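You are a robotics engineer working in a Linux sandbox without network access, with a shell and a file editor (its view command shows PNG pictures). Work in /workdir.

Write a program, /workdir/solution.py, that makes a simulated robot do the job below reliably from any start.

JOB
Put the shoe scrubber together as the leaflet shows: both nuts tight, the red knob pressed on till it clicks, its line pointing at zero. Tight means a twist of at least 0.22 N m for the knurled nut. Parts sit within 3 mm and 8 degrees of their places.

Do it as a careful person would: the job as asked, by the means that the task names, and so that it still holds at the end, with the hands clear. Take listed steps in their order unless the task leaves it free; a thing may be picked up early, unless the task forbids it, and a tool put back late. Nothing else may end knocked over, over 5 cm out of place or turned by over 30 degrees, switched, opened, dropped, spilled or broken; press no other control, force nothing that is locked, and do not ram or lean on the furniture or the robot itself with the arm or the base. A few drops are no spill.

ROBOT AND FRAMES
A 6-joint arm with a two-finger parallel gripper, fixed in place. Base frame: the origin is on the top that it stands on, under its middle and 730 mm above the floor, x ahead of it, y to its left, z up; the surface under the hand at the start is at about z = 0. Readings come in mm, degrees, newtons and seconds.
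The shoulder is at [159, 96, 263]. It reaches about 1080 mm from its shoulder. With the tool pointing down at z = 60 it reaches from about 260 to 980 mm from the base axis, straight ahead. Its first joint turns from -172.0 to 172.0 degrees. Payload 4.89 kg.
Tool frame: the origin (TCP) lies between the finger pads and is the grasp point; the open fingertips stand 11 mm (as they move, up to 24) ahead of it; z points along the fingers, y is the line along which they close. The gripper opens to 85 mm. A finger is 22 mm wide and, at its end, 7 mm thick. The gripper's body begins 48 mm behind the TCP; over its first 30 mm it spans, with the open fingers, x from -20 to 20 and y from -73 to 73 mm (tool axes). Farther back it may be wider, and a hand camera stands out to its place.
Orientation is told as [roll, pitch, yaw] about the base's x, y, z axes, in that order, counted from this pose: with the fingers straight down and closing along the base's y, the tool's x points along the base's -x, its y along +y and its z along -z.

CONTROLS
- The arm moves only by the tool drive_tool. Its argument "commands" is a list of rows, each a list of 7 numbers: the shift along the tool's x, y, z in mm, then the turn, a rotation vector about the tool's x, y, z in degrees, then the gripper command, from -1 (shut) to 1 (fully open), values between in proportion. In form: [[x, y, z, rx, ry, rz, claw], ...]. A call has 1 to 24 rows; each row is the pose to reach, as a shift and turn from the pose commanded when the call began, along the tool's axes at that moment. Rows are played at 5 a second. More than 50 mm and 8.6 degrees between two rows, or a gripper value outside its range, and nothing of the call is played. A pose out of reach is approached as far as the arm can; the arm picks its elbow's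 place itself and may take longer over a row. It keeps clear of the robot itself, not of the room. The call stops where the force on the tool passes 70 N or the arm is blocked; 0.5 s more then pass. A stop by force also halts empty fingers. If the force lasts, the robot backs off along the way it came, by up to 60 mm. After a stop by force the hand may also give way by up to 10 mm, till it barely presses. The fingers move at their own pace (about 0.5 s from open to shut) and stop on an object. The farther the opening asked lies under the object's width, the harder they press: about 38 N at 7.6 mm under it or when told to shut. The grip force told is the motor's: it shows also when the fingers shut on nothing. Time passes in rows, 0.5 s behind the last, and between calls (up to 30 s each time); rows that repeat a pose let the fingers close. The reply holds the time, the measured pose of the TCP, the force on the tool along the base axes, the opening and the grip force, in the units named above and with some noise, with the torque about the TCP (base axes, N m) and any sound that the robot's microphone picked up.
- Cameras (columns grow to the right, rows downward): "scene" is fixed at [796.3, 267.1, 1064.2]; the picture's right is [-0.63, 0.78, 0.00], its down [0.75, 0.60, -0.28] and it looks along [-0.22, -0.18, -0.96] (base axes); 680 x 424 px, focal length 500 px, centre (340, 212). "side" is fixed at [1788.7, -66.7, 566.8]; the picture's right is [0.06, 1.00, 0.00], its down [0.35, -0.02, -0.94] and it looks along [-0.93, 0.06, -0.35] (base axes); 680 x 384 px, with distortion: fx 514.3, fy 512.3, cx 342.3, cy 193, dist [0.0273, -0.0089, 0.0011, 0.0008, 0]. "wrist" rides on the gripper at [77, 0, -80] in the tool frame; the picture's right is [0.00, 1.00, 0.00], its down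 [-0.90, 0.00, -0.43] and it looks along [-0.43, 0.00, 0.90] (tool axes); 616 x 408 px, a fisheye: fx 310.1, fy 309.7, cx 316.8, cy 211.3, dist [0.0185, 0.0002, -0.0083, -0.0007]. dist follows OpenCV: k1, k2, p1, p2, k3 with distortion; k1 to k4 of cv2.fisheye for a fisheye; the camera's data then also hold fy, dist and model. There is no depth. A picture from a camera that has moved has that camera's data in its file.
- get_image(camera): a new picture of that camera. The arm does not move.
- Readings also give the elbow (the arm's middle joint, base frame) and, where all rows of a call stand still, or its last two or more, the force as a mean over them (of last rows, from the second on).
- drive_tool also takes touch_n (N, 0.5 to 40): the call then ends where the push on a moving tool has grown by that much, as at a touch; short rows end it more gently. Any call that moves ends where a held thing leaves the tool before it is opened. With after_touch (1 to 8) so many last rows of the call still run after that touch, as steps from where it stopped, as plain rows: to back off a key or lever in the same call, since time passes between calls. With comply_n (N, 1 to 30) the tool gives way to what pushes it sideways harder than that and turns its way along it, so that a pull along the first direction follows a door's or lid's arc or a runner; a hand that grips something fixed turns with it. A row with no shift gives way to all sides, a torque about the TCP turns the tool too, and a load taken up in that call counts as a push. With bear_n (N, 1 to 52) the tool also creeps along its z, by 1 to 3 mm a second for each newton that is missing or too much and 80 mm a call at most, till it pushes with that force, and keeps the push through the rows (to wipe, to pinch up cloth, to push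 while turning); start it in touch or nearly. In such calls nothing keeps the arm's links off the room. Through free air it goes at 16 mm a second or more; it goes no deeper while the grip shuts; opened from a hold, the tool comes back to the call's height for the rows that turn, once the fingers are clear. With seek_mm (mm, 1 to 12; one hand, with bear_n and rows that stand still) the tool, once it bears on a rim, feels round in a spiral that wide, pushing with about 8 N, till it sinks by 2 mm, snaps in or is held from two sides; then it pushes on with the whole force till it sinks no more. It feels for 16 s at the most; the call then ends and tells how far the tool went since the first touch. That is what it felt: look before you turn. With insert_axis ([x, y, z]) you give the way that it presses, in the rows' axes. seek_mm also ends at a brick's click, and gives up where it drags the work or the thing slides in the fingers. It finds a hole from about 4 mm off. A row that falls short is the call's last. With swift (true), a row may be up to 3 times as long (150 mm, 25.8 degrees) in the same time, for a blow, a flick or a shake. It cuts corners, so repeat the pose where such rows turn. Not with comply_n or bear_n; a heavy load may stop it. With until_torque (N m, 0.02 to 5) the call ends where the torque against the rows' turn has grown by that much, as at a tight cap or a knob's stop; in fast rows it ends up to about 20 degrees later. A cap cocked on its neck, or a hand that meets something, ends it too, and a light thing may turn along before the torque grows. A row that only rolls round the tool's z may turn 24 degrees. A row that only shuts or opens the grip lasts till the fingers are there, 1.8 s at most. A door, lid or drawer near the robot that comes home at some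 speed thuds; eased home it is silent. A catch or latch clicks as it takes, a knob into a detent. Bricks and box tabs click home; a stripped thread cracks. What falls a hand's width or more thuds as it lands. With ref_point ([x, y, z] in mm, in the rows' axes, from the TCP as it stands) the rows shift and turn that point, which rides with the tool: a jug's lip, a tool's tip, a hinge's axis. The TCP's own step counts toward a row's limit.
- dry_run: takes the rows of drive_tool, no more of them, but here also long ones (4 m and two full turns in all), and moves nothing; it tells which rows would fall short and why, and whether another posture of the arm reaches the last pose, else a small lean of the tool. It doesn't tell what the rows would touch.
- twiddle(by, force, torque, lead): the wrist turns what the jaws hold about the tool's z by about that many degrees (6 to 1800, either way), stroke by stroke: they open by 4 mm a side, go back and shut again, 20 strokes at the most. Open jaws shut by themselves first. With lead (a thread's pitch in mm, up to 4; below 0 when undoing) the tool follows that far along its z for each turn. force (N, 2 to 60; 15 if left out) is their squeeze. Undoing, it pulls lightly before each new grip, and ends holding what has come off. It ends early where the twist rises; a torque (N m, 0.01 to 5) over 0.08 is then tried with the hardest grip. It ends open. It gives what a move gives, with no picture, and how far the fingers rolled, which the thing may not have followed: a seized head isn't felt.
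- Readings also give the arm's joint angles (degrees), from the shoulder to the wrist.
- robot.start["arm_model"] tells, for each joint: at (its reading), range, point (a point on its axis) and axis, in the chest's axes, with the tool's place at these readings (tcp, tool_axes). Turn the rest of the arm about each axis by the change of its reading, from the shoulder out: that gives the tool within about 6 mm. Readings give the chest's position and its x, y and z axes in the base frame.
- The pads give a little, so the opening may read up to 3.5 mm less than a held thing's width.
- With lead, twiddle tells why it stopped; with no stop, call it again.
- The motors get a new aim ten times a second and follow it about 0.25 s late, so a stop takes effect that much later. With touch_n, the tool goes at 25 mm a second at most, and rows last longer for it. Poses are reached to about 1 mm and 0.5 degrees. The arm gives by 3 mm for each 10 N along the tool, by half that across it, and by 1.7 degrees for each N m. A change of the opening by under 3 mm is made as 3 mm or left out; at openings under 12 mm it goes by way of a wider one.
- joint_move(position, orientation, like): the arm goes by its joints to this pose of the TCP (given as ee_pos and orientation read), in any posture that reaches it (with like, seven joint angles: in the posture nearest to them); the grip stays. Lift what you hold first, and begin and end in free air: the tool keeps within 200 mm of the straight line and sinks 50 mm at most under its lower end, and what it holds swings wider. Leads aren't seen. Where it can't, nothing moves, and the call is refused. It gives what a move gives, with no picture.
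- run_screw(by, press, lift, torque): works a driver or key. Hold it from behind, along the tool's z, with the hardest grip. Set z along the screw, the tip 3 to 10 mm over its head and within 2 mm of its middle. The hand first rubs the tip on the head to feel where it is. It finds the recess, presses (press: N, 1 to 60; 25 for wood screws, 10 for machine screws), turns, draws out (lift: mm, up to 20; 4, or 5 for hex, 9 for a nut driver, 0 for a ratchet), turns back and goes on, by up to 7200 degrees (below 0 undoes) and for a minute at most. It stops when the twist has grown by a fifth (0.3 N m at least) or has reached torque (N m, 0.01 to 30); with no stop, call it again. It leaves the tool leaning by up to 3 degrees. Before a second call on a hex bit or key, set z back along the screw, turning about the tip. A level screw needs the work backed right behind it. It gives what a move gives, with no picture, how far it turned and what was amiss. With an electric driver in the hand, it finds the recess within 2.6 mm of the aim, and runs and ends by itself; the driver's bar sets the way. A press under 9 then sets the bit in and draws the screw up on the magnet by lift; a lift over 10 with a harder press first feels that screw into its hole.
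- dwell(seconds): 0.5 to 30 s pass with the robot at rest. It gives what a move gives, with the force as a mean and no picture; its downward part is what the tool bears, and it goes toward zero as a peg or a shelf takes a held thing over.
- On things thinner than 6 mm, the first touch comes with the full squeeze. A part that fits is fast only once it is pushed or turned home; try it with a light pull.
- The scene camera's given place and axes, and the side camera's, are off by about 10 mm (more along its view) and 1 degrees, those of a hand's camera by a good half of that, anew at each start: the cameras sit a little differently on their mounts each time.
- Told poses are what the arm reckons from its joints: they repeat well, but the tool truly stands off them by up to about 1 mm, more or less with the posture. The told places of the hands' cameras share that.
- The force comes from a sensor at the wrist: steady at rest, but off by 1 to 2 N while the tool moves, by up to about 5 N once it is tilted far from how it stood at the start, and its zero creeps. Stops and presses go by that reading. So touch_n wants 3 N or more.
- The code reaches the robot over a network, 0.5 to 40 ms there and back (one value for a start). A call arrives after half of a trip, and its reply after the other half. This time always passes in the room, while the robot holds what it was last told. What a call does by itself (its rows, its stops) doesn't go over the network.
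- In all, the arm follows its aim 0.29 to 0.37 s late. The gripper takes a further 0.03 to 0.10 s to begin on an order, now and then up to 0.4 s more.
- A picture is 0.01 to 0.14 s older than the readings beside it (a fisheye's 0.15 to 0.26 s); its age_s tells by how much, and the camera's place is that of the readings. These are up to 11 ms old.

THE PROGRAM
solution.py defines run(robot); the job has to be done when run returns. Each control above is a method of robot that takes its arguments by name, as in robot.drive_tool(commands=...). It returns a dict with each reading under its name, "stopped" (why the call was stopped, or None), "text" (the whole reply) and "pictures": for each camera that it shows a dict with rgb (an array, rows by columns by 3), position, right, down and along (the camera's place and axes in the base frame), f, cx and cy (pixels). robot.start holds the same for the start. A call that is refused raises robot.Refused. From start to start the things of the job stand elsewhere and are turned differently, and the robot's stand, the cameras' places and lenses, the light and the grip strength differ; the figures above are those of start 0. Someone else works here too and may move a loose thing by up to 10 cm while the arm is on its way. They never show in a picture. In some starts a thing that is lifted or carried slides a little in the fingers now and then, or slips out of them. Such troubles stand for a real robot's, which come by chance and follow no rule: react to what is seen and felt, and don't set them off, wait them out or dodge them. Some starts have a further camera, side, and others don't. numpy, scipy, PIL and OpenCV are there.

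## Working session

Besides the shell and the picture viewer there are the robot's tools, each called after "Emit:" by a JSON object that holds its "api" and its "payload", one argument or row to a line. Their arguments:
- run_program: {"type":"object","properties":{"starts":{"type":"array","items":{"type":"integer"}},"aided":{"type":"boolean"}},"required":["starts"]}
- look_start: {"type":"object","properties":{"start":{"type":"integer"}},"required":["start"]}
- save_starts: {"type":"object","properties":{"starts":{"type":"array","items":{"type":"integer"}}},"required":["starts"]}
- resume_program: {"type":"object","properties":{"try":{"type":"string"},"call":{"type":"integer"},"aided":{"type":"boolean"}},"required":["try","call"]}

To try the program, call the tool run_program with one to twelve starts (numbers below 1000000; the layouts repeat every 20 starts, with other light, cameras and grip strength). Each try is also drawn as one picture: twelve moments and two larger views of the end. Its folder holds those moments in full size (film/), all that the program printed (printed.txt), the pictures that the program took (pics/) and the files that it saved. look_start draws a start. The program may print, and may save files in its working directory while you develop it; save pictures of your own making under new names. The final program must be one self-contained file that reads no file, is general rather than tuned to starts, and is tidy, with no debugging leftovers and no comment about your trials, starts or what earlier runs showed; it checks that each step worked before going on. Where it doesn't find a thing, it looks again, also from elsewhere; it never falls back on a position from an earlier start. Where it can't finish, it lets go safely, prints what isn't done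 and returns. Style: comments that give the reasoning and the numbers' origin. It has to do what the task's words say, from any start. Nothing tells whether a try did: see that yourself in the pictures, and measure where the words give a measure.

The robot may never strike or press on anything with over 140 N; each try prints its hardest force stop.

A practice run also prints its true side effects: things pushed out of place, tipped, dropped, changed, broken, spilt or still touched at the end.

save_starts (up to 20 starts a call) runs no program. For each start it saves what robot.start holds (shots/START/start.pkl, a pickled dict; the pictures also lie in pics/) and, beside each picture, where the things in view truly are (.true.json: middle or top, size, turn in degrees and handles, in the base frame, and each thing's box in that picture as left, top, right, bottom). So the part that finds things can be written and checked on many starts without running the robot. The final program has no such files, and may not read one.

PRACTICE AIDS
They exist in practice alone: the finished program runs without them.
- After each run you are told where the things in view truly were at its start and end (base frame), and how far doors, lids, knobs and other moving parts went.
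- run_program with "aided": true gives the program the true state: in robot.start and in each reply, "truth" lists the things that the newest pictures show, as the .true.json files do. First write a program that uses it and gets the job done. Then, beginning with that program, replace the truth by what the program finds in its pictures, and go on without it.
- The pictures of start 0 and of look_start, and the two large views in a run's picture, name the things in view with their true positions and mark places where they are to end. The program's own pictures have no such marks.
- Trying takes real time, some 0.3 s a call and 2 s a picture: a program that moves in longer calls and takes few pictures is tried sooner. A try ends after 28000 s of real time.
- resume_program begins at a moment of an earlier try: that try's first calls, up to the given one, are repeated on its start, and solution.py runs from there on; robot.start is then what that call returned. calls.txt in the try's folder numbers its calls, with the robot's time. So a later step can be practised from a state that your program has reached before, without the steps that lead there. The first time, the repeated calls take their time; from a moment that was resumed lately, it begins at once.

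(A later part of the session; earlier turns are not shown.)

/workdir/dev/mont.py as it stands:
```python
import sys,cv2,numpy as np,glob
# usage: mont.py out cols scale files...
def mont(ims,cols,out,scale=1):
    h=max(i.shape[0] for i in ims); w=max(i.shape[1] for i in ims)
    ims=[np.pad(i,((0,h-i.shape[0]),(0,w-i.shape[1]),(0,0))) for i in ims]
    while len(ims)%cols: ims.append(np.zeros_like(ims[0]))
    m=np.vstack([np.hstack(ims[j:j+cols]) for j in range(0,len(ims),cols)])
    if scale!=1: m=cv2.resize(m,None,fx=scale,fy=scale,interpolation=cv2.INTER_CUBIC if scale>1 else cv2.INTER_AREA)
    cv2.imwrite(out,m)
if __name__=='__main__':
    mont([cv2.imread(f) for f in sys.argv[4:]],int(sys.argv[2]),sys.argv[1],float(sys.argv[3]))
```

```bash
cd /workdir; cat src/f_arm.py src/g_bench.py
```

```text
# ------------------------------------------------------------------ the arm

FINGERS_DOWN = np.diag([-1.0, 1.0, -1.0])
# From the robot's arm_model: first axis, shoulder height, the wrist's
# offsets across and along the arm's plane, and the length from the wrist to the TCP.
AXIS = np.array([60.0, 0.0, 0.0])
SHOULDER_HEIGHT, WRIST_ACROSS, WRIST_ALONG, HAND = 263.0, 133.8, 100.0, 242.0


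def hand_pose(position, yaw, lean=0.0):
    """Fingers down; the camera sits opposite to heading(yaw). A positive lean lowers the camera's side."""
    return pose(position, rot('z', yaw) @ FINGERS_DOWN @ rot('y', -lean))


def posture(tool):
    """First joint, last joint, span from the shoulder to the forearm's end, and the wrist, for a tool pose."""
    wrist = tool[:3, 3] - HAND * tool[:3, 2]
    radius = max(apart(wrist, AXIS), WRIST_ACROSS + 1)
    first = np.degrees(np.arctan2(wrist[1], wrist[0] - AXIS[0]) - np.arcsin(WRIST_ACROSS / radius))
    across = heading(first + 90)
    outward = np.cross(tool[:3, 2], across)
    outward /= np.linalg.norm(outward)
    last = np.degrees(np.arctan2(outward @ tool[:3, 1], -outward @ tool[:3, 0]))
    forearm_end = wrist - WRIST_ALONG * outward - WRIST_ACROSS * across
    return first, last, np.linalg.norm(forearm_end - AXIS - SHOULDER_HEIGHT * UP), wrist


def reachable(tool):
    """Within the elbow's range (dry runs end at 154 and 817 mm), the last joint's, and clear of the arm's column."""
    _, last, span, wrist = posture(tool)
    return 158 <= span <= 800 and abs(last) <= 165 and apart(wrist, AXIS) >= 198


def within_reach(tool):
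    """The pose, drawn toward or away from the arm's column as far as the elbow needs."""
    tool = tool.copy()
    for _ in range(60):
        first, _, span, wrist = posture(tool)
        if span > 800:
            tool[:3, 3] -= heading(first) * min(span - 799, 20)
        elif span < 158 or apart(wrist, AXIS) < 198:
            tool[:3, 3] += 2 * (wrist - AXIS) * [1, 1, 0] / apart(wrist, AXIS)
        else:
            break
    return tool


def raised(frame, height):
    return pose(frame[:3, 3] + height * UP, frame[:3, :3])


def backed(tool, distance):
    return nudged(tool, [0, 0, -distance, 0, 0, 0])


def route(waypoints, step, turn):
    """Poses along straight legs, at most step and turn apart, bent to stay in reach."""
    def angles(tool):
        # The yaw is counted so that it never winds past the last joint's ends.
        result = Rotation.from_matrix(tool[:3, :3] @ FINGERS_DOWN).as_euler('ZYX', degrees=True)
        first, last = posture(tool)[:2]
        result[0] = first - last + wrap(result[0] - first + last)
        return result

    poses = []
    for start, end in zip(waypoints, waypoints[1:]):
        a, b, shift = angles(start), angles(end), end[:3, 3] - start[:3, 3]
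        count = int(max(np.linalg.norm(shift) / step, np.linalg.norm(b - a) / turn)) + 1
        while True:
            leg = [start]
            for share in np.arange(1, count) / count:
                at, (yaw, pitch, roll) = start[:3, 3] + shift * share, a + (b - a) * share
                first = posture(pose(at, rot('ZYX', [yaw, pitch, roll]) @ FINGERS_DOWN))[0]
                between = pose(at, rot('ZYX', [np.clip(yaw, first - 170, first + 170), pitch, roll]) @ FINGERS_DOWN)
                leg.append(within_reach(between) if np.linalg.norm(shift) > 60 else between)
            leg.append(end)
            steps = np.array([difference(p, q) for p, q in zip(leg, leg[1:])])
            if count > 90 or (np.linalg.norm(steps[:, :3], axis=1).max() < 48 and np.linalg.norm(steps[:, 3:], axis=1).max() < 8.4):
                break
            count += count // 4 + 1
        poses += leg[1:]
    return poses


def hand_points(opening):
    """Points all over the pads, knuckles, body and camera, in the tool's axes."""
    tip, inner = tip_reach(opening), opening / 2
    boxes = [([-11, inner, tip - 37], [11, inner + 9, tip]), ([-11, -inner - 9, tip - 37], [11, -inner, tip]),
             ([-20, inner - 5, -78], [20, inner + 31, tip - 37]), ([-20, -inner - 31, -78], [20, 5 - inner, tip - 37]),
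             ([-20, -45, -78], [20, 45, -48]), ([-42, -45, -140], [42, 45, -78]), ([30, -40, -110], [100, 40, -62])]
    grids = [np.meshgrid(*[np.linspace(a, b, int((b - a) / 14) + 2) for a, b in zip(low, high)]) for low, high in boxes]
    return np.vstack([np.stack(grid, -1).reshape(-1, 3) for grid in grids])


class Block:
    """Room taken from the table up to a height: a rectangle about a frame, widened by a radius."""

    def __init__(self, frame, top, radius=0.0, half=(0.0, 0.0)):
        self.to_own, self.top = inverse(upright(*frame[:2, 3], 0, yaw_of(frame))), top
        self.radius, self.half = radius, np.array(half)

    def distance(self, points):
        beside = np.maximum(np.abs(apply(self.to_own, points)[..., :2]) - self.half, 0)
        level, above = np.linalg.norm(beside, axis=-1) - self.radius, points[..., 2] - self.top
        return np.where((level > 0) & (above > 0), np.hypot(level, above), np.maximum(level, above))


def clearance(tool, points, blocks):
    points = apply(tool, points)
    return min(block.distance(points).min() for block in blocks)


class Arm:
    """The robot's controls, with rows worked out from the measured pose."""

    def __init__(self, robot):
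        self.robot = robot
        self.claw = 1.0
        self.mount = np.zeros(6)
        self.gripped = None  # the opening on the part that is held
        self.heard = ''
        self.read(robot.start)

    def read(self, reply):
        self.reply = reply  # DEV
        self.tool = pose(reply['ee_pos'], rot('xyz', reply['orientation']) @ FINGERS_DOWN)
        self.at = self.tool[:3, 3]
        self.opening = reply['width']
        self.force = np.array(reply.get('mean force', reply['force']), float)
        self.twist = reply['wrist_torque'][2]
        self.stopped = reply['stopped']
        self.heard += str(reply.get('heard', ''))
        if self.gripped is not None and self.opening < max(self.gripped - 8, 1.5):
            self.gripped = None
            raise Trouble('the part slipped out of the fingers')

    def rows(self, poses):
        return [[*map(float, difference(self.tool, p)), self.claw] for p in poses]

    def play(self, poses, **options):
        self.read(self.robot.drive_tool(commands=self.rows(poses), **options))

    def move(self, *waypoints, step=40.0, hold=0, **options):
        """Go through the poses and rest for some rows; false if something stopped the hand."""
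        poses = route([self.tool, *waypoints], step, 7.5)
        while poses:
            # 20 rows turn less than a half circle, and leave room for the resting rows.
            batch, poses = poses[:20], poses[20:]
            self.play(batch + batch[-1:] * (0 if poses else hold), **options)
            if self.stopped:
                return False
        return True

    def way_to(self, target, height):
        """Waypoints up to a height, across and down."""
        ends = [within_reach(raised(tool, max(height - tool[2, 3], 0))) for tool in (self.tool, target)]
        return [*ends, target]

    def travel(self, target, height, step=40.0, hold=3):
        """Go to a pose through free air, by way of a height."""
        if not self.move(*(self.way_to(target, height) if height else [target]), step=step, hold=hold):
            raise Trouble('the hand was stopped on its way')
        if np.linalg.norm(self.at - target[:3, 3]) > 6:
            raise Trouble('the hand fell short of its aim')

    def can_follow(self, waypoints):
        """Asks the robot, which also knows its own stand."""
        poses = [self.tool]
        for start, end in zip([self.tool, *waypoints], waypoints):
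            leg = route([start, end], 40, 7.5)
            poses += leg[::-max(len(leg) // 4, 1)][::-1]
        return 'fall short' not in self.robot.dry_run(commands=self.rows(poses[1:][-24:]))['text']

    def settle(self, target):
        """Close the gap left by a long move. The motors aim in steps of about 1.1 mm and 0.5 degrees."""
        for _ in range(3):
            gap = difference(self.tool, target)
            if apart(self.at, target[:3, 3]) < 0.7 and abs(gap[2]) < 1 and np.abs(gap[3:]).max() < 0.45:
                break
            self.move(target, hold=2)

    def aim_opening(self, width):
        self.claw = float(np.clip(width / 42.5 - 1, -1, 1))

    def set_opening(self, width):
        self.aim_opening(width)
        self.play([self.tool] * 4)

    def grip(self, width):
        """Shut the fingers on a thing of this width. The pads give, so the opening may read 3.5 mm less."""
        self.set_opening(0)
        if not max(width - 4, 1.5) < self.opening < width + 2.5:
            raise Trouble(f'the fingers shut to {self.opening} mm instead of {width}')
        self.gripped = self.opening

    def release(self, width):
        self.gripped = None
        self.set_opening(width)

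    def twiddle(self, angle, torque, lead):
        """Spin a nut with a light squeeze; true if its twist rose."""
        self.read(self.robot.twiddle(by=angle, force=15, torque=torque, lead=lead))
        self.aim_opening(self.opening)
        return bool(self.stopped)

    def look_at_scene(self):
        return View(self.robot.get_image(camera='scene')['pictures']['scene'])

    def look(self):
        picture = self.robot.get_image(camera='wrist')['pictures']['wrist']
        return View(picture, self.tool, self.opening, self.mount)


# ------------------------------------------------------------------ what stands where

TRAVEL_Z = 235.0  # TCP height at which a hanging disc passes 20 mm over the nuts
SURVEY_Z = 330.0  # the fingertips pass 40 mm over the leaflet, the tallest thing on the table
TRAY_RIM = 12.0


class Trouble(Exception):
    """A step went wrong in a way that another attempt may mend."""


class Unfinished(Exception):
    """The job cannot go on."""


class Kind:
    """A sort of part. It is gripped at a width, to a depth under its top, and fits again after each period."""

    def __init__(self, name, edges, score, radius, height, width, depth, period=None):
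        self.name, self.edges, self.score = name, edges, score
        self.radius, self.height, self.width, self.depth, self.period = radius, height, width, depth, period


COLLAR = Kind('seal collar', collar_edges, collar_score, 25, 14, 30, 8, 90)
BLUE = Kind('blue brush disc', disc_edges, coloured_disc_score('blue'), 41, 26, 30, 10, 90)
YELLOW = Kind('yellow brush disc', disc_edges, coloured_disc_score('yellow'), 41, 26, 30, 10, 90)
WHITE = Kind('white brush disc', disc_edges, white_disc_score, 41, 26, 30, 10, 90)
NUT = Kind('knurled nut', nut_edges, nut_score, 17, 22, 34, 11)
KNOB = Kind('speed knob', knob_edges, knob_score, 16, 20, 32, 11, 360)
CUP = Kind('soap cup', cup_edges, cup_score, 21, 46, 42, 18)
GUARD = Kind('splash guard', guard_edges, None, 2, GUARD_HEIGHT, 4, 25, 180)
# Where two kinds seem to stand in one place, the one with the more telling colours is right.
ROUND_KINDS = (BLUE, YELLOW, CUP, KNOB, NUT, WHITE, COLLAR)


class Part:
    def __init__(self, kind, frame, score=1.0, views=()):
        self.kind, self.frame, self.score, self.views = kind, frame, score, list(views)
        self.at = frame[:3, 3]

    def block(self):
        return Block(self.frame, self.at[2], self.kind.radius, (GUARD_HALF if self.kind is GUARD else 0, 0))


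def fit_part(kind, views, frame, leeway, reaches=(5, 4, 3, 2)):
    """The best fit of a part whose turn is not yet known."""
    turns = range(0, kind.period, 15) if kind.period in (90, 360) else [0]
    return max((fit_edges(views, kind.edges, frame @ upright(0, 0, 0, turn), leeway, reaches) for turn in turns),
               key=lambda fit: fit.share)


def facing_yaw(point):
    """The hand's yaw with the last joint in the middle of its range."""
    return posture(hand_pose(point, 0))[0]


def at_radius(point, low, high):
    """The point on the table, moved toward or away from the arm's column till it lies between two radii."""
    radius = apart(point, AXIS)
    return AXIS + (np.array([*point[:2], 0]) - AXIS) * np.clip(radius, low, high) / radius


class Bench:
    """What is known of the table, and the looking that keeps it up to date."""

    def __init__(self, arm):
        self.arm = arm
        self.base = None
        self.stacks = [DECK_Z, DECK_Z]
        self.guard_in = False
        self.loose = []

    def blocks(self, without=None, spindle=None):
        """All that the hand has to keep clear of, but for the part or the spindle that it works on."""
        blocks = [part.block() for part in self.loose if part is not without]
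        blocks.append(Block(self.base, CHANNEL_TOP, 0, BASE_HALF) if spindle is None else Block(self.base, 0))
        for index, (at, top) in enumerate(zip(SPINDLES, self.stacks)):
            if index != spindle:
                frame = self.base @ upright(*at, 0)
                blocks += [Block(frame, top, WHITE.radius), Block(frame, NUT_TOP, NUT.radius if top > 140 else 9)]
        if self.guard_in:
            blocks.append(Block(self.base @ upright(*CHANNEL, 0), DECK_Z + GUARD_HEIGHT, 3, (GUARD_HALF, 0)))
        return blocks

    def look_from(self, tool, height=SURVEY_Z):
        self.arm.travel(tool, height)
        return self.arm.look()

    def look_down_on(self, spot, aside=0.0):
        # At 290 mm the camera, which sits behind the fingers, is still clear of the arm's column.
        spot = at_radius(spot, 290, 1000)
        yaw = facing_yaw(spot)
        return self.look_from(within_reach(hand_pose(spot + aside * heading(yaw + 90) + SURVEY_Z * UP, yaw)))

    def base_model(self, carried=None):
        """The base's edges, less those behind a part in the fingers."""
        def edges(eye):
            found = base_edges(eye, self.stacks, self.guard_in)
            if carried is None:
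                return found
            kind, own = carried.kind, inverse(self.base) @ carried.frame
            if kind is GUARD:
                to_guard = inverse(own)
                hidden = crosses_box(apply(to_guard, eye), apply(to_guard, found[:, :3]),
                                     [-GUARD_HALF - 1, -3, -GUARD_HEIGHT], [GUARD_HALF + 1, 3, 0])
            else:
                shoulder = own[2, 3] - (kind.height / 2 if kind.period == 90 else 0)
                hidden = hidden_by_drum(found[:, :3], eye, own[:2, 3], kind.radius + 3, own[2, 3] - kind.height, shoulder)
            return found[~hidden]
        return edges

    def fit_base(self, views, guess, play=0.01):
        """The best fit near a guess from the colour search, which is good to about 6 mm and 3 degrees."""
        starts = [nudged(guess, [x, y, 0, 0, 0, turn]) for x, y, turn in
                  ((0, 0, 0), (5, 0, 0), (-5, 0, 0), (0, 5, 0), (0, -5, 0), (0, 0, 3), (0, 0, -3))]
        leeway = [8, 8, 1 + 8 * play, play, play, 4]
        return max((fit_edges(views, self.base_model(), start, leeway, (7, 5, 4, 3, 2)) for start in starts),
                   key=lambda fit: fit.share)

    def find_base(self):
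        """Find the base roughly, in the scene camera's pictures or by sweeping the hand camera over the table."""
        sweep = [AXIS + 520 * heading(bearing) for bearing in (0, 50, -50, 100, -100)]
        for spot in [None, None, *sweep]:
            views = [self.arm.look_at_scene(), self.arm.look() if spot is None else self.look_down_on(spot)]
            _, guess = max((search_base(view, view.at_height(view.eye + view.frame[:3, 2], 0), reach)
                            for view, reach in zip(views, (700, 450))), key=lambda found: found[0])
            view = self.look_down_on(guess[:3, 3])
            score, guess = search_base(view, guess[:3, 3], 350)
            # The camera's seat is not known yet, so the base may seem raised and tilted.
            fit = self.fit_base([view], guess, play=1.0)
            log('find_base', score, fit.at, fit.yaw, fit.share, fit.count)  # DEV
            if score > 0.4 and fit.share > 0.45:
                self.base = upright(*fit.at[:2], 0, fit.yaw)
                return
        raise Unfinished('the scrubber base was not found')

    def calibrate_camera(self):
        """Picture the base from all round, with turns, shifts and leans, and work out the camera's seat."""
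        middle = at_radius(self.base[:3, 3], 380, 720)
        yaw = facing_yaw(middle)
        stations = ((0, 0, 0, 0, 300), (-75, 0, 0, -50, 260), (-145, 15, 0, 0, 245), (-20, -18, 0, 0, 245),
                    (70, 18, 0, 50, 245), (145, 0, 0, 0, 260), (60, -10, 40, 0, 230))
        views = []
        for twist in (0, 12):
            for turn, lean, ahead, aside, z in stations:
                at = middle + ahead * heading(yaw) + aside * heading(yaw + 90) + z * UP
                views.append(self.look_from(within_reach(hand_pose(at, yaw + turn + twist, lean)), 0))
            self.arm.mount, agreeing = calibrate(views)
            for view in views:
                view.remount(self.arm.mount)
            fit = self.fit_base(views, search_base(views[0], self.base[:3, 3], 350)[1])
            log('mount', self.arm.mount, agreeing, 'base', fit.at, fit.yaw, fit.share)  # DEV
            if agreeing > 200 and fit.share > 0.6:
                self.base = fit.frame
                return
        raise Unfinished('the hand camera could not be calibrated')

    def follow_base(self, view, carried=None):
        """Bring the base's place up to date from a close picture; it stands loose and may have shifted."""
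        fit = fit_edges([view], self.base_model(carried), self.base, [1.5, 1.5, 0.3, 0.03, 0.03, 0.4])
        log('follow_base', difference(self.base, fit.frame)[[0, 1, 2, 5]], round(fit.share, 2), fit.count)  # DEV
        if fit.count < 25:
            return
        if fit.share < 0.5:
            raise Trouble('the base is not where it was')
        self.base = upright(*fit.at, fit.yaw)

    def refind_base(self):
        for _ in range(2):
            views = [self.look_down_on(self.base[:3, 3], aside) for aside in (-45, 45)]
            guesses = [self.base] + [search_base(view, self.base[:3, 3], 350)[1] for view in views]
            fit = max((self.fit_base(views, guess) for guess in guesses), key=lambda fit: fit.share)
            log('refind_base', fit.at, fit.yaw, fit.share, fit.count)  # DEV
            if fit.share > 0.5:
                self.base = upright(*fit.at, fit.yaw)
                return
            self.find_base()
        raise Unfinished('the scrubber base was lost from sight')

    def may_lie_at(self, point):
        return 150 < apart(point, AXIS) < 1060 and Block(self.base, 999, 0, BASE_HALF).distance(point) > 8

    def survey(self, spot):
        """The parts around a spot. Two pictures must agree, which rules out the leaflet's and the floor's shapes."""
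        views = [self.look_down_on(spot, aside) for aside in (-45, 45)]
        charts = [Chart(view, spot, 260) for view in views]
        seen = []
        for kind in ROUND_KINDS:
            # Parts stand on the table or, 4 mm higher, on a tray.
            for score, point in charts[0].peaks(np.minimum(*map(kind.score, charts)), kind.height + 2, 0.3):
                free = all(apart(point, part.at) > kind.radius + part.kind.radius - 10 for part in seen)
                if free and self.may_lie_at(point):
                    fit = fit_part(kind, views, upright(*point), [3, 3, 3, 0.01, 0.01, 6], (3, 2, 2))
                    log('  seen', kind.name, round(score, 2), point[:2], 'fit', fit.at, round(fit.share, 2), TRUTH(kind, fit))  # DEV
                    if fit.share > 0.4 and -4 < fit.at[2] - kind.height < 10:
                        seen.append(Part(kind, fit.frame, score * fit.share, views))
        score, frame = search_guard(charts, GUARD_HEIGHT + 4)
        if score > 0.45 and self.may_lie_at(frame[:3, 3]):
            fit = fit_edges(views, guard_edges, frame, [5, 5, 3, 0.01, 0.01, 3], (5, 4, 3, 2))
            log('  seen guard', round(score, 2), 'fit', fit.at, round(fit.share, 2), TRUTH(GUARD, fit))  # DEV
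            if fit.share > 0.5:
                seen.append(Part(GUARD, fit.frame, score, views))
        self.loose = seen + [part for part in self.loose if apart(part.at, spot) > 140
                             and all(apart(part.at, other.at) > 30 for other in seen)]
        return seen

    def spots_for(self, kind):
        """Places to look for a part: where it was seen, where the scene camera suggests, then all round the base."""
        middle = self.base[:3, 3]
        yield from [part.at for part in sorted(self.loose, key=lambda part: -part.score) if part.kind is kind]
        chart = Chart(self.arm.look_at_scene(), middle, 750)
        wood = np.nan_to_num(chart.mean('wood', 0, np.hypot(*chart.offsets(150)) < 150, needed=0.2))

        def on_table(point):
            column, row = np.clip((point[:2] - middle[:2] + chart.reach) / chart.cell, 0, len(wood) - 1).astype(int)
            return wood[row, column] > 0.15 and self.may_lie_at(point)

        def hints(sort):
            return [(score, point) for score, point in chart.peaks(sort.score(chart), 0, 0.4) if on_table(point)]

        # Parts lie together, so a hint beside a brightly coloured part is the likelier one.
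        coloured = [point for sort in (BLUE, YELLOW, CUP, KNOB, NUT) for _, point in hints(sort)]
        if kind is not GUARD:
            ranked = sorted(hints(kind), key=lambda hint: -hint[0] - 0.15 * sum(apart(hint[1], p) < 170 for p in coloured))
            yield from [point for _, point in ranked[:3]]
        yield from coloured
        rings = [middle + radius * heading(bearing) for radius, step in ((260, 45), (500, 30)) for bearing in range(0, 360, step)]
        yield from filter(on_table, rings)

    def find(self, kind):
        visited = []
        for spot in self.spots_for(kind):
            if all(apart(spot, other) > 90 for other in visited):
                visited.append(spot)
                found = [part for part in self.survey(spot) if part.kind is kind]
                if found:
                    return max(found, key=lambda part: part.score - apart(part.at, spot) / 1000)
        raise Trouble(f'no {kind.name} was found')
```

```bash
cd /workdir; cat src/h_job.py; cat dev/hook.py dev/util.py
```

```text
# ------------------------------------------------------------------ the job

class Seat:
    """A part's place on the base. All heights are those of the part's top, but for the entry that it passes.

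    Under `caught` the part is past whatever could catch it; at `release` it is let go.
    """

    def __init__(self, kind, at, entry, home, caught, release=None, spindle=None):
        self.kind, self.at, self.home, self.caught, self.spindle = kind, at, home, caught, spindle
        self.hover = entry + kind.height + 10
        self.release = home if release is None else release

    def places(self, z):
        """The ways that the part may stand there, in the base's frame."""
        return [upright(*self.at, z, yaw) for yaw in range(0, 360, self.kind.period or 15)]


def at_height(frame, z):
    return raised(frame, z - frame[2, 3])


def grip_pose(part, yaw, lean):
    kind = part.kind
    depth, shift = kind.depth, np.zeros(3)
    if kind.period == 90:
        # A leaning finger's corner must stay above the flange under the hub.
        depth -= max(11 * np.sin(np.radians(abs(lean))) - 1.5, 0)
    elif kind is GUARD:
        # 20 mm off its middle, the camera sees the guard's end.
        shift = -20 * heading(yaw - yaw_of(part.frame))
    else:
        depth = np.clip(part.at[2] - TRAY_RIM - 1.5, 6, depth)
    return part.frame @ backed(hand_pose(shift - depth * UP, yaw - yaw_of(part.frame), lean), tip_reach(kind.width))


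def awkwardness(tool, points, blocks):
    """Cost of a working pose: for coming within 20 mm of things, and a little for twisting the last joint."""
    if not (reachable(tool) and reachable(raised(tool, 35))):
        return np.inf
    return 3 * max(20 - clearance(tool, points, blocks), 0) + abs(posture(tool)[1]) / 20


class Job:
    def __init__(self, robot):
        self.arm = Arm(robot)
        self.bench = Bench(self.arm)
        self.held = None  # the carried part's frame in the tool's
        self.taken_from = None
        self.bad_yaws = []

    # ---- taking a part

    def best_place(self, seat, held):
        """(cost, place in the base's frame) of the handiest way to seat a part held like this."""
        points, blocks = hand_points(seat.kind.width + 12), self.bench.blocks(spindle=-1 if seat.spindle is None else seat.spindle)
        return min(((awkwardness(self.bench.base @ place @ inverse(held), points, blocks), place)
                    for place in seat.places(seat.release)), key=lambda option: option[0])

    def choose_grip(self, part, seat):
        """The grip that is handiest both here and at the seat. Very near or far parts need a lean."""
        kind = part.kind
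        points, blocks = hand_points(kind.width + 22), self.bench.blocks(without=part)
        yaws = yaw_of(part.frame) + np.array([0, 180]) if kind is GUARD else np.arange(0, 360, 15)
        options = []
        for lean in (0, 6, -6, 12, -12, 18, -18, 24, -24, 29, -29):
            for yaw in yaws:
                grip = grip_pose(part, yaw, lean)
                cost = 3 * abs(lean) + 60 * sum(abs(wrap(yaw - bad, 180)) < 40 for bad in self.bad_yaws)
                cost += awkwardness(grip, points, blocks) if reachable(backed(grip, 40)) else np.inf
                if cost < min([option[0] for option in options], default=1000) + 80:
                    options.append((cost + self.best_place(seat, inverse(grip) @ part.frame)[0], yaw, lean))
        for cost, yaw, lean in sorted(options)[:25]:
            grip = grip_pose(part, yaw, lean)
            if cost < np.inf and self.arm.can_follow(self.arm.way_to(within_reach(backed(grip, 110)), TRAVEL_Z) + [grip]):
                log('grip', kind.name, round(cost), yaw, lean)  # DEV
                return yaw, lean
        raise Trouble(f'the {kind.name} is out of reach')

    def measure(self, part, views):
        """The part's pose from close pictures. It stands upright unless it rests on something, like a tray's rim."""
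        kind = part.kind
        turn = 0.01 if kind.period is None else 6
        fit = fit_part(kind, views, part.frame, [3, 3, 3, 0.01, 0.01, turn])
        tilted = fit_edges(views, kind.edges, fit.frame, [3, 3, 3, 8, 8, turn], (5, 4, 3, 2, 2))
        log('measure', fit.at, round(fit.yaw, 1), round(fit.share, 2), 'tilted', round(tilt_of(tilted.frame), 1), round(tilted.share, 2), TRUTH(kind, fit))  # DEV
        if tilt_of(tilted.frame) > 4 and tilted.share > fit.share + 0.06:
            fit = tilted
        if fit.share < 0.5:
            raise Trouble(f'the {kind.name} is not where it was')
        part.frame, part.at = fit.frame, fit.at

    def take(self, part, seat):
        arm, bench, kind = self.arm, self.bench, part.kind
        grip = grip_pose(part, *self.choose_grip(part, seat))
        # One picture from aside and one from just above the grip: their rays cross at about 20 degrees.
        stations = [within_reach(nudged(grip, [x, y, -110, 0, 0, 0])) for x, y in ((0, 50), (0, -50), (-50, 0), (0, 0))]
        station = next((tool for tool in stations if clearance(tool, hand_points(85), bench.blocks()) > 15
                        and arm.can_follow(arm.way_to(tool, TRAVEL_Z))), stations[-1])
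        views = [bench.look_from(station, TRAVEL_Z)]
        self.measure(part, views + part.views)
        yaw, lean = self.choose_grip(part, seat)
        grip = grip_pose(part, yaw, lean)
        arm.aim_opening(kind.width + 22)
        turning = np.abs(difference(arm.tool, grip)[3:]).max() > 20
        arm.travel(within_reach(backed(grip, 100)), TRAVEL_Z if turning else 0, hold=0)
        views.append(bench.look_from(backed(grip, kind.depth + 22), 0))
        self.measure(part, views)
        grip = grip_pose(part, yaw, lean)
        if not arm.move(grip, step=5, touch_n=10):
            self.bad_yaws.append(yaw)
            raise Trouble(f'a finger met something beside the {kind.name}')
        arm.settle(grip)
        arm.grip(kind.width)
        bench.loose = [other for other in bench.loose if other is not part]
        self.held, self.taken_from = inverse(arm.tool) @ part.frame, part.frame
        # Leaving along the fingers also draws a disc out from under the robot's stand.
        away = raised(arm.tool, 40) if kind is GUARD else backed(arm.tool, 50)
        arm.travel(within_reach(away), 0, step=12)
        self.measure_held(kind, arm.look())

    def measure_held(self, kind, view):
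        """See how the part sits in the fingers: mostly as it was taken, but it may have slid."""
        expected = view.tool @ self.held
        turn = 0.01 if kind.period is None else 3
        fit = fit_edges([view], kind.edges, expected, [1, 1, 0.25, 0.1, 0.1, turn])
        slid = max((fit_edges([view], kind.edges, view.tool @ pose([x, 0, z], rot('y', pitch)) @ self.held,
                              [3, 3, 3, 5, 5, 2 * turn], (8, 6, 4, 3, 2, 2))
                    for x, z, pitch in ((0, 0, 0), (0, 3, 0), (3, 0, 0), (-3, 0, 0), (0, 0, 8), (0, 0, -8))),
                   key=lambda trial: trial.share)
        log('held', difference(view.tool, fit.frame @ inverse(self.held)), round(fit.share, 2), 'slid', difference(view.tool, slid.frame @ inverse(self.held)), round(slid.share, 2), TRUTH(kind, fit))  # DEV
        if slid.share > fit.share + 0.15:
            fit = slid
        if fit.share < 0.4:
            raise Trouble(f'the {kind.name} sits badly in the fingers')
        self.held = inverse(view.tool) @ fit.frame

    def part_top(self):
        return (self.arm.tool @ self.held)[2, 3]

    def tool_for(self, place, z):
        """The tool pose that has the carried part at a place on the base, its top at the height z."""
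        return self.bench.base @ at_height(place, z) @ inverse(self.held)

    def let_go(self, kind):
        self.arm.release(kind.width + 14)
        self.held = None

    # ---- seating a part

    def carry(self, seat):
        """Bring the part over its seat, correcting for the base's place and for its own in the fingers."""
        arm, bench, kind = self.arm, self.bench, seat.kind
        cost, place = self.best_place(seat, self.held)
        if cost == np.inf:
            raise Trouble(f'the seat of the {kind.name} is out of reach')
        passing = max(NUT_TOP + 20 + kind.height, seat.hover)
        height = max(self.tool_for(place, passing)[2, 3], TRAVEL_Z)
        for z in (passing, seat.hover):
            arm.travel(self.tool_for(place, z), height if z == passing else 0)
            view = arm.look()
            self.measure_held(kind, view)
            bench.follow_base(view, Part(kind, view.tool @ self.held))
        arm.settle(self.tool_for(place, seat.hover))
        return place

    def feed(self, seat, place):
        """Lower the part into its seat. Where it catches, lift it a little and try just beside."""
        arm, kind = self.arm, seat.kind
        if kind is GUARD:
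            tries = [(0, 0, 0), (0, 0, 0), (0, 1.2, 0), (0, -1.2, 0)] + [(side * x, 0, 0) for x in (2.5, 5, 8) for side in (1, -1)]
        else:
            # The chamfers take up about 1 mm and 4 degrees.
            tries = [(0, 0, 0), (0, 0, 0)] + [(*1.3 * heading(bearing)[:2], 0) for bearing in (0, 180, 90, 270)]
            tries += [(0, 0, 5), (0, 0, -5)] if kind.period else []
            tries += [(*2.2 * heading(bearing)[:2], 0) for bearing in (45, 225, 135, 315)]
        touch = 12 if kind.period == 90 else 6
        for number, (x, y, turn) in enumerate(tries):
            aim = place @ upright(x, y, 0, turn)
            if number:
                arm.move(self.tool_for(aim, self.part_top() + 3), hold=2)
            arm.move(self.tool_for(aim, seat.caught - 6), step=3, touch_n=touch) if seat.caught - 6 > seat.release else \
                arm.move(self.tool_for(aim, seat.release - 2), step=2.5, touch_n=touch)
            log('feed', (round(x, 1), round(y, 1), turn), difference(self.bench.base @ at_height(place, 0), arm.tool @ self.held)[[0, 1, 2, 5]], bool(arm.stopped))  # DEV
            if self.part_top() < seat.caught:
                break
        else:
            raise Trouble(f'the {kind.name} would not go into its seat')
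        # Go on from where the seat has drawn the part to.
        aim = inverse(self.bench.base) @ arm.tool @ self.held
        aim = upright(*aim[:3, 3], yaw_of(aim))
        for _ in range(3):
            if self.part_top() < seat.release + 1.5:
                break
            arm.move(self.tool_for(aim, seat.release - 2), step=4, touch_n=touch)
            log('lower', self.part_top(), bool(arm.stopped))  # DEV

    def look_at_seat(self, seat, turn=0.0):
        """The part's fit at its seat, from a picture taken straight over it."""
        arm, bench, kind = self.arm, self.bench, seat.kind
        z = max(TRAVEL_Z, arm.at[2]) if seat.spindle is not None or kind is GUARD else seat.home + 70
        arm.travel(within_reach(at_height(arm.tool, z)), 0)
        view = arm.look()

        def edges(eye):
            found = kind.edges(eye)
            if kind.period != 90:
                return found
            spindle = hidden_by_drum(found[:, :3], eye, (0, 0), 9.5, 0, SPINDLE_TOP - seat.home)
            return found[~spindle & (np.hypot(found[:, 0], found[:, 1]) > 12)]

        fit = fit_edges([view], edges, bench.base @ upright(*seat.at, seat.home), [0.7, 0.7, 3, 0.1, 0.1, 5 if kind is KNOB else 0.1])
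        log('seated', kind.name, difference(bench.base @ upright(*seat.at, seat.home), fit.frame)[[0, 1, 2, 5]], round(fit.share, 2), fit.count, TRUTH(kind, fit))  # DEV
        return fit

    def screw_down(self, seat):
        arm = self.arm
        top = self.part_top()
        self.let_go(NUT)
        yaw = yaw_of(arm.tool @ pose([0, 0, 0], FINGERS_DOWN))

        def centre(z):
            nut = Part(NUT, self.bench.base @ upright(*seat.at, z))
            grip = grip_pose(nut, yaw, 0)
            arm.move(grip, step=5, hold=2)
            arm.settle(grip)

        yaw = facing_yaw(arm.at)
        for turn in range(9):
            centre(max(top - THREAD_PITCH * turn, seat.home))
            if arm.twiddle(360, 0.2, THREAD_PITCH):
                break
        for _ in range(6):
            centre(seat.home)
            zero = arm.twist
            arm.grip(NUT.width)
            before = arm.twist - zero
            arm.play([nudged(arm.tool, [0, 0, 0, 0, 0, angle]) for angle in range(1, 25)], until_torque=max(0.42 - before, 0.1))
            twist = 0.42 if arm.stopped else arm.twist - zero
            log('tighten', turn, round(before, 2), twist, arm.stopped and arm.stopped[:20])  # DEV
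            arm.release(NUT.width + 14)
            if twist > 0.32:
                return
        raise Trouble('the nut would not come tight')

    def press_home(self, seat):
        arm = self.arm
        self.let_go(KNOB)
        above = at_height(arm.tool, seat.home + 50)
        arm.travel(above, 0)
        arm.set_opening(0)
        knob = self.bench.base @ upright(*seat.at, seat.home)
        tips = nudged(pose(knob[:3, 3], above[:3, :3]), [0, 0, -tip_reach(0), 0, 0, 0])
        arm.move(raised(tips, 10))
        arm.move(raised(tips, -4), step=2, touch_n=5)
        pushed = 0
        while 'snap' not in arm.heard and arm.force[2] < 55 and pushed < 26:
            arm.play([raised(arm.tool, -2)] * 3)
            pushed += 2
            log('press', pushed, arm.at, arm.force, arm.heard)  # DEV
        arm.play([raised(arm.tool, pushed + 10)] * 2)

    def fit(self, seat):
        self.bad_yaws = []
        self.arm.set_opening(85) if self.arm.opening < 80 and 0 else self.arm.aim_opening(85)
        self.take(self.bench.find(seat.kind), seat)
        self.arm.heard = ''
        self.feed(seat, self.carry(seat))
        if seat.kind is NUT:
            self.screw_down(seat)
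        elif seat.kind is KNOB:
            self.press_home(seat)
        else:
            self.let_go(seat.kind)
        self.held = None
        self.look_at_seat(seat)

    def make_room(self):
        """Draw the base a little outward if it stands too near for the hand to work upright over it."""
        arm, bench = self.arm, self.bench
        seats = apply(bench.base, [[*at, 0] for at in (*SPINDLES, CHANNEL)])
        nearest = min(seats, key=lambda point: apart(point, AXIS))
        # Parts count as in place within 50 mm, so the shift stays well under that.
        shift = (at_radius(nearest, 212, np.inf) - nearest) * [1, 1, 0]
        if np.linalg.norm(shift) < 3:
            return
        shift *= min(1, 44 / np.linalg.norm(shift))
        at = max(SPINDLES, key=lambda at: apart(apply(bench.base, [*at, 0]), AXIS))
        grips = [bench.base @ hand_pose([*at, 140], yaw) for yaw in range(0, 360, 90)]
        grip = min(grips, key=lambda tool: abs(posture(tool)[1]))
        arm.aim_opening(45)
        arm.travel(at_height(grip, 200), TRAVEL_Z)
        arm.move(grip, step=5, touch_n=10)
        arm.grip(2 * SPINDLE_HALF)
        arm.move(pose(arm.at + shift, arm.tool[:3, :3]), step=3, hold=3)
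        arm.release(45)
        bench.base = pose(bench.base[:3, 3] + shift, bench.base[:3, :3])
        arm.aim_opening(85)
        bench.refind_base()

    def assemble(self):
        bench = self.bench
        bench.find_base()
        bench.calibrate_camera()
        self.make_room()
        for kind in (COLLAR, BLUE, YELLOW, WHITE):
            for index, at in enumerate(SPINDLES):
                home = bench.stacks[index] + kind.height
                self.fit(Seat(kind, at, SPINDLE_TOP, home, SHOULDER_Z + kind.height - 7, max(home, 106), index))
                bench.stacks[index] = home
        for index, at in enumerate(SPINDLES):
            self.fit(Seat(NUT, at, SPINDLE_TOP, NUT_TOP, 181.5, 179.5, index))
        self.fit(Seat(GUARD, CHANNEL, CHANNEL_TOP, DECK_Z + GUARD_HEIGHT, DECK_Z + GUARD_HEIGHT + 5))
        bench.guard_in = True
        self.fit(Seat(KNOB, KNOB_PIN, KNOB_PIN_TOP, 80, 84))
        self.fit(Seat(CUP, RING, RING_TOP, PANEL_Z + CUP.height, PANEL_Z + CUP.height + 4))
        self.arm.aim_opening(85)
        bench.look_down_on(bench.base[:3, 3])


def run(robot):
    robot = Spy(robot)  # DEV
    Job(robot).assemble()

# ---- development hooks
import pickle as _pk, time as _tm
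_LOG=open('log.txt','w')
def log(*a):
    with np.printoptions(suppress=True,precision=2,linewidth=200,legacy='1.25'): print(*a,file=_LOG,flush=True)
_STD=('stopped','text','time','ee_pos','orientation','force','mean force','wrist_torque','width','finger_force','joint angles','elbow',"joints allow a turn about the tool's z of",'chest position','chest axes','truth','pictures','arm_model')
class Spy:
    def __init__(s,robot): s.r=robot; s.start=robot.start; s.Refused=robot.Refused; s.n=0; s.k=0; s.last=robot.start; s.truth=robot.start.get('truth'); globals()['_SPY']=s
    def __getattr__(s,name):
        def call(**kw):
            r=getattr(s.r,name)(**kw); s.k+=1
            if r.get('truth') and r.get('pictures'): s.truth=r['truth']
            if name=='get_image':
                l=s.last; fn=f"{kw['camera']}{s.n:03d}"; s.n+=1; log(f'  #{s.k} PIC',fn)
                _pk.dump(dict(pic=r['pictures'][kw['camera']],p=np.array(l['ee_pos']),R=rot('xyz',l['orientation'])@FINGERS_DOWN,w=l['width'],truth=r.get('truth')),open(fn+'.pkl','wb'))
            elif name=='dry_run': log(f'  #{s.k} dry',r['text'][:150])
            else:
                s.last=r; o={k:v for k,v in kw.items() if k!='commands'}
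                log(f'  #{s.k} {name[:5]}',len(kw.get('commands',[])),o or '','t',r['time'],r['ee_pos'],r['orientation'],'F',r.get('mean force',r['force']),'Tz',r['wrist_torque'][2],'w',r['width'],r['finger_force'],'j6',r['joint angles'][6],('STOP '+r['stopped'][:90]) if r['stopped'] else '',{k:v for k,v in r.items() if k not in _STD and not k.startswith('stopped')} or '')
            return r
        return call
    def true(s,name): return [t for t in s.truth if t['name']==name]
def true_frame(t): return upright(*t['centre'][:2],0 if t['name']=='scrubber base' else t['foot_top_z'][1],t['yaw'])
def TRUTH(kind,fit):
    T=[t for t in (_SPY.truth or []) if t['name']==kind.name]
    if not T: return ''
    t=min(T,key=lambda t:apart(t['centre'],fit.at)); top=np.array(t['centre'])+[0,0,kind.height/2]
    return 'ERR %s yaw %.0f tilt %s'%(np.round(fit.at-top,1),wrap(fit.yaw-t['yaw'],kind.period) if kind.period else 0,t['tilt'])
import sys; sys.path.insert(0,'/workdir/dev')
from sol import *
import pickle,glob,json,time
from mont import mont
np.set_printoptions(suppress=True,linewidth=200,precision=2,legacy='1.25')
def load(run,pat='wrist*.pkl'): return [pickle.load(open(f,'rb')) for f in sorted(glob.glob(f'/workdir/runs/{run}/{pat}'))]
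def mkview(d,he=np.zeros(6)): return View(d['pic'],pose(d['p'],d['R']) if d['pic'].get('model')=='fisheye' else None,d.get('w') or d.get('r',{}).get('width',85),he)
def draw(view,frame,model,s=2,crop=None,found=True,im=None):
    im=cv2.resize(view.rgb[...,::-1],None,fx=s,fy=s,interpolation=cv2.INTER_CUBIC) if im is None else im
    e=model(apply(inverse(frame),view.eye)); P=apply(frame,e[:,:3]); ok=view.sees(P); uv=view.project(P)
    for p,o in zip(uv,ok): cv2.circle(im,tuple(int(round(v*16)) for v in (p+.5)*s-.5),16,(0,255,0) if o else (0,0,255),-1,cv2.LINE_AA,4)
    if crop:
        c=((view.project(frame[:3,3])+.5)*s).astype(int); im=np.pad(im,((crop,crop),(crop,crop),(0,0))); c=np.clip(c,0,[im.shape[1]-2*crop,im.shape[0]-2*crop])
        im=im[c[1]:c[1]+2*crop,c[0]:c[0]+2*crop].copy()
    return im
def shot(s):
    st=pickle.load(open(f'/workdir/shots/{s}/start.pkl','rb')); out={}
    for cam,p in st['pictures'].items():
        T=json.load(open(f'/workdir/shots/{s}/pics/000_{cam}.true.json')); T=T if isinstance(T,list) else T['things']
        tool=pose(st['ee_pos'],rot('xyz',st['orientation'])@FINGERS_DOWN) if cam=='wrist' else None
        out[cam]=(View(p,tool),T)
    return out
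def true_frame(t): return upright(*t['centre'][:2],0 if t['name']=='scrubber base' else t['foot_top_z'][1],t['yaw'])
```

```bash
cd /workdir; for s in 21 38 35; do echo "=== $s"; tail -n 32 runs/017_start$s/log.txt | cut -c1-260; done
```

```text
=== 21
  #51 drive 10  t 80.8 [471.6, 297.5, 144.7] [0.0, -0.1, 0.0] F [0.2, 0.07, 0.27] Tz 0.0 w 85.3 0.0 j6 20.6  
  #52 PIC wrist021
measure [470.7  248.15  18.53] 29.7 0.89 tilted 1.9 0.93 ERR [-0.3  0.1  0.5] yaw -0 tilt 0
  #53 dry every row is in reach
grip seal collar 1 0 0
  #54 drive 2  t 82.7 [470.3, 248.0, 134.3] [0.1, -0.1, 0.0] F [0.4, -0.7, 0.3] Tz -0.03 w 51.8 0.1 j6 14.9  
  #55 drive 5  t 84.4 [470.9, 247.4, 64.2] [-0.1, 0.1, 0.0] F [0.25, -0.39, 0.17] Tz 0.0 w 51.8 0.2 j6 14.9  
  #56 PIC wrist022
measure [470.71 248.17  18.58] 29.5 0.74 tilted 1.8 0.84 ERR [-0.3  0.2  0.6] yaw -1 tilt 0
  #57 drive 6 {'touch_n': 10} t 86.3 [471.1, 248.5, 34.5] [-0.1, 0.1, 0.0] F [-0.1, -0.6, 1.1] Tz 0.02 w 51.8 0.0 j6 15.0  
  #58 drive 4  t 88.0 [471.1, 248.5, 34.6] [-0.1, 0.1, 0.0] F [0.07, -0.52, 1.32] Tz 0.01 w 29.5 39.4 j6 15.0  
  #59 drive 8  t 90.2 [470.8, 248.3, 84.6] [-0.1, 0.1, 0.0] F [-0.54, -0.42, 0.34] Tz 0.01 w 29.5 39.5 j6 15.0  
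  #60 PIC wrist023
held [-0.    0.61 -0.03 -0.   -0.   -1.17] 0.87 slid [-0.07  0.42 -0.06 -0.64  0.24 -2.22] 0.87 ERR [0.4 0.6 0.6] yaw 1 tilt 0
  #61 drive 14  t 93.8 [603.1, 76.9, 223.5] [0.0, 0.0, 4.6] F [-0.08, -0.1, -0.32] Tz 0.01 w 29.5 39.2 j6 -10.7  
  #62 PIC wrist024
held [-0.05 -0.12  0.04  0.   -0.01 -1.58] 0.81 slid [-0.12 -0.2   0.38 -0.37 -0.3  -2.64] 0.84 ERR [-0.2  0.1  1.5] yaw -0 tilt 0
follow_base [-0.25 -0.2   0.19  0.14] 0.98 238
  #63 drive 4  t 95.4 [603.8, 76.1, 205.5] [-0.3, -0.2, 3.3] F [-0.44, 0.0, 0.19] Tz 0.0 w 29.5 39.4 j6 -9.3  
  #64 PIC wrist025
held [ 0.15  0.13  0.06 -0.   -0.   -0.66] 0.86 slid [ 0.03  0.16  0.39 -0.13 -0.27 -1.75] 0.89 ERR [-0.6  0.3  1.4] yaw 1 tilt 1
follow_base [-0.    0.39  0.18 -0.03] 0.95 216
  #65 drive 3  t 96.8 [603.9, 76.0, 205.4] [0.0, 0.2, 2.8] F [-0.15, -0.28, 0.55] Tz -0.02 w 29.5 39.4 j6 -8.9  
  #66 drive 14 {'touch_n': 12} t 100.2 [603.7, 75.9, 164.0] [0.0, 0.2, 2.3] F [0.2, -0.1, 0.7] Tz 0.0 w 29.5 39.4 j6 -8.4  
feed (0, 0, 0) [ -0.02   0.08 146.6   -0.24] False
  #67 drive 11 {'touch_n': 12} t 103.0 [603.6, 75.7, 121.5] [0.0, 0.2, 2.3] F [0.7, -0.5, 0.2] Tz 0.0 w 29.5 39.8 j6 -8.5  
lower 105.403517209633 False
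  #68 drive 4  t 104.7 [603.6, 75.7, 121.5] [0.0, 0.2, 2.3] F [0.45, -0.46, 0.44] Tz 0.0 w 44.3 0.0 j6 -8.5  
  #69 drive 6  t 106.5 [603.4, 76.3, 234.8] [-0.4, 0.3, 2.3] F [-0.45, -0.72, 0.47] Tz -0.01 w 44.3 0.0 j6 -8.2  
  #70 PIC wrist026
seated seal collar [-0.19 -0.07 -0.5   0.  ] 0.79 48 ERR [0.4 0.  0.8] yaw -1 tilt 0
  #71 drive 16  t 109.7 [293.5, 167.6, 327.6] [0.0, -0.3, 18.8] F [-4.36, 0.32, 0.4] Tz 0.0 w 85.3 0.1 j6 -10.9 STOP stopped in row 14: the arm was blocked; the commanded pose is now the measured one {'the upper arm leant on something, up to 47 N': '', 'hardes
=== 38
refind_base [349.39  48.24   0.13] -5.153719229919654 0.7514018691588785 535
  #28 PIC scene012
  #29 drive 14  t 56.7 [219.6, -221.3, 329.4] [-0.1, 0.3, -73.0] F [-0.13, 0.36, 0.38] Tz 0.0 w 84.8 0.1 j6 -10.4  
  #30 PIC wrist013
  #31 drive 8  t 59.0 [306.4, -194.8, 330.8] [0.1, -0.2, -73.5] F [0.41, 0.09, 0.12] Tz 0.0 w 84.8 0.1 j6 9.9  
  #32 PIC wrist014
  seen blue brush disc 0.98 [ 411.89 -309.26] fit [ 411.59 -311.72   30.17] 0.94 ERR [-1.4  1.3  0.2] yaw 10 tilt 0
  seen soap cup 0.74 [ 314.39 -324.26] fit [ 315.02 -324.35   48.18] 0.28 ERR [-2.   8.7 -1.8] yaw 0 tilt 0
  seen speed knob 0.94 [ 104.39 -304.26] fit [ 103.09 -306.83   24.21] 0.86 ERR [1.1 3.2 4.2] yaw 3 tilt 0
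  seen knurled nut 0.76 [ 316.89 -259.26] fit [ 316.12 -260.99   26.17] 0.81 ERR [-0.9  1.   0.2] yaw 0 tilt 0
  seen knurled nut 0.71 [ 241.89 -259.26] fit [ 241.44 -260.87   26.97] 0.81 ERR [-0.6  1.1  1. ] yaw 0 tilt 0
  seen white brush disc 0.97 [ 411.89 -209.26] fit [ 411.47 -206.28   29.42] 0.81 ERR [-1.5  0.7 -0.6] yaw -3 tilt 0
  seen seal collar 0.96 [ 316.89 -189.26] fit [ 316.05 -189.37   18.05] 0.93 ERR [-1.   0.6  0. ] yaw -4 tilt 0
  seen seal collar 0.94 [ 241.89 -186.76] fit [ 241.17 -189.29   18.77] 0.92 ERR [-0.8  0.7  0.8] yaw 5 tilt 0
  seen seal collar 0.43 [ 214.39 -354.26] fit [ 213.85 -354.77   16.55] 0.22 ERR [ -28.1 -164.8   -1.5] yaw 2 tilt 0
  #33 dry every row is in reach
grip seal collar 42 0 -12
  #34 dry every row is in reach
  #35 drive 17  t 65.3 [267.8, -139.3, 142.4] [-0.1, 12.1, 0.0] F [0.64, -0.09, -0.66] Tz 0.0 w 84.8 0.1 j6 -54.8  
  #36 PIC wrist015
measure [ 241.36 -188.97   19.23] 72.1 0.89 tilted 1.2 0.88 ERR [-0.6  1.   1.2] yaw -3 tilt 0
  #37 dry every row is in reach
grip seal collar 41 0 -12
  #38 drive 2  t 66.9 [267.5, -188.9, 132.6] [0.0, 12.1, 0.0] F [0.5, 0.7, -0.6] Tz 0.02 w 51.6 0.0 j6 -60.4  
  #39 drive 5  t 68.5 [252.2, -189.1, 65.1] [-0.1, 12.1, 0.0] F [0.85, -0.47, -0.45] Tz 0.0 w 51.6 0.0 j6 -63.2  
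  #40 PIC wrist016
measure [ 241.72 -188.99   18.06] 77.6 0.83 tilted 1.3 0.84 ERR [-0.3  1.   0.1] yaw 3 tilt 0
  #41 drive 7 {'touch_n': 10} t 70.8 [246.8, -188.8, 33.7] [0.1, 11.6, 0.0] F [0.4, 0.0, 0.0] Tz 0.01 w 51.6 0.0 j6 -64.6  
  #42 drive 4  t 72.7 [246.8, -188.8, 33.7] [0.0, 11.6, 0.0] F [0.57, 0.18, 0.27] Tz -0.01 w 29.6 41.1 j6 -64.6  
  #43 drive 8  t 75.0 [257.3, -188.7, 82.7] [0.0, 11.6, 0.0] F [0.47, 0.51, -0.55] Tz -0.01 w 29.6 41.2 j6 -62.6  
  #44 PIC wrist017
held [ 0.28  0.71  0.02 -0.19  0.01  0.94] 0.56 slid [ 0.24  0.37  2.39 -0.53 -1.81  0.36] 0.59 ERR [-0.1  0.9  0.1] yaw 2 tilt 0
=== 35
  #1 PIC scene000
  #2 PIC wrist001
  #3 drive 18  t 1.6 [-155.6, -749.3, 334.8] [0.0, 0.0, -3.0] F [-0.6, 0.0, 0.6] Tz 0.02 w 85.2 0.0 j6 -112.9  {'out of reach, approached as far as the arm can': "row 2 (row 2: the arm would meet the robot's body; short by 18.0 mm and 4.0 degrees)"}
```

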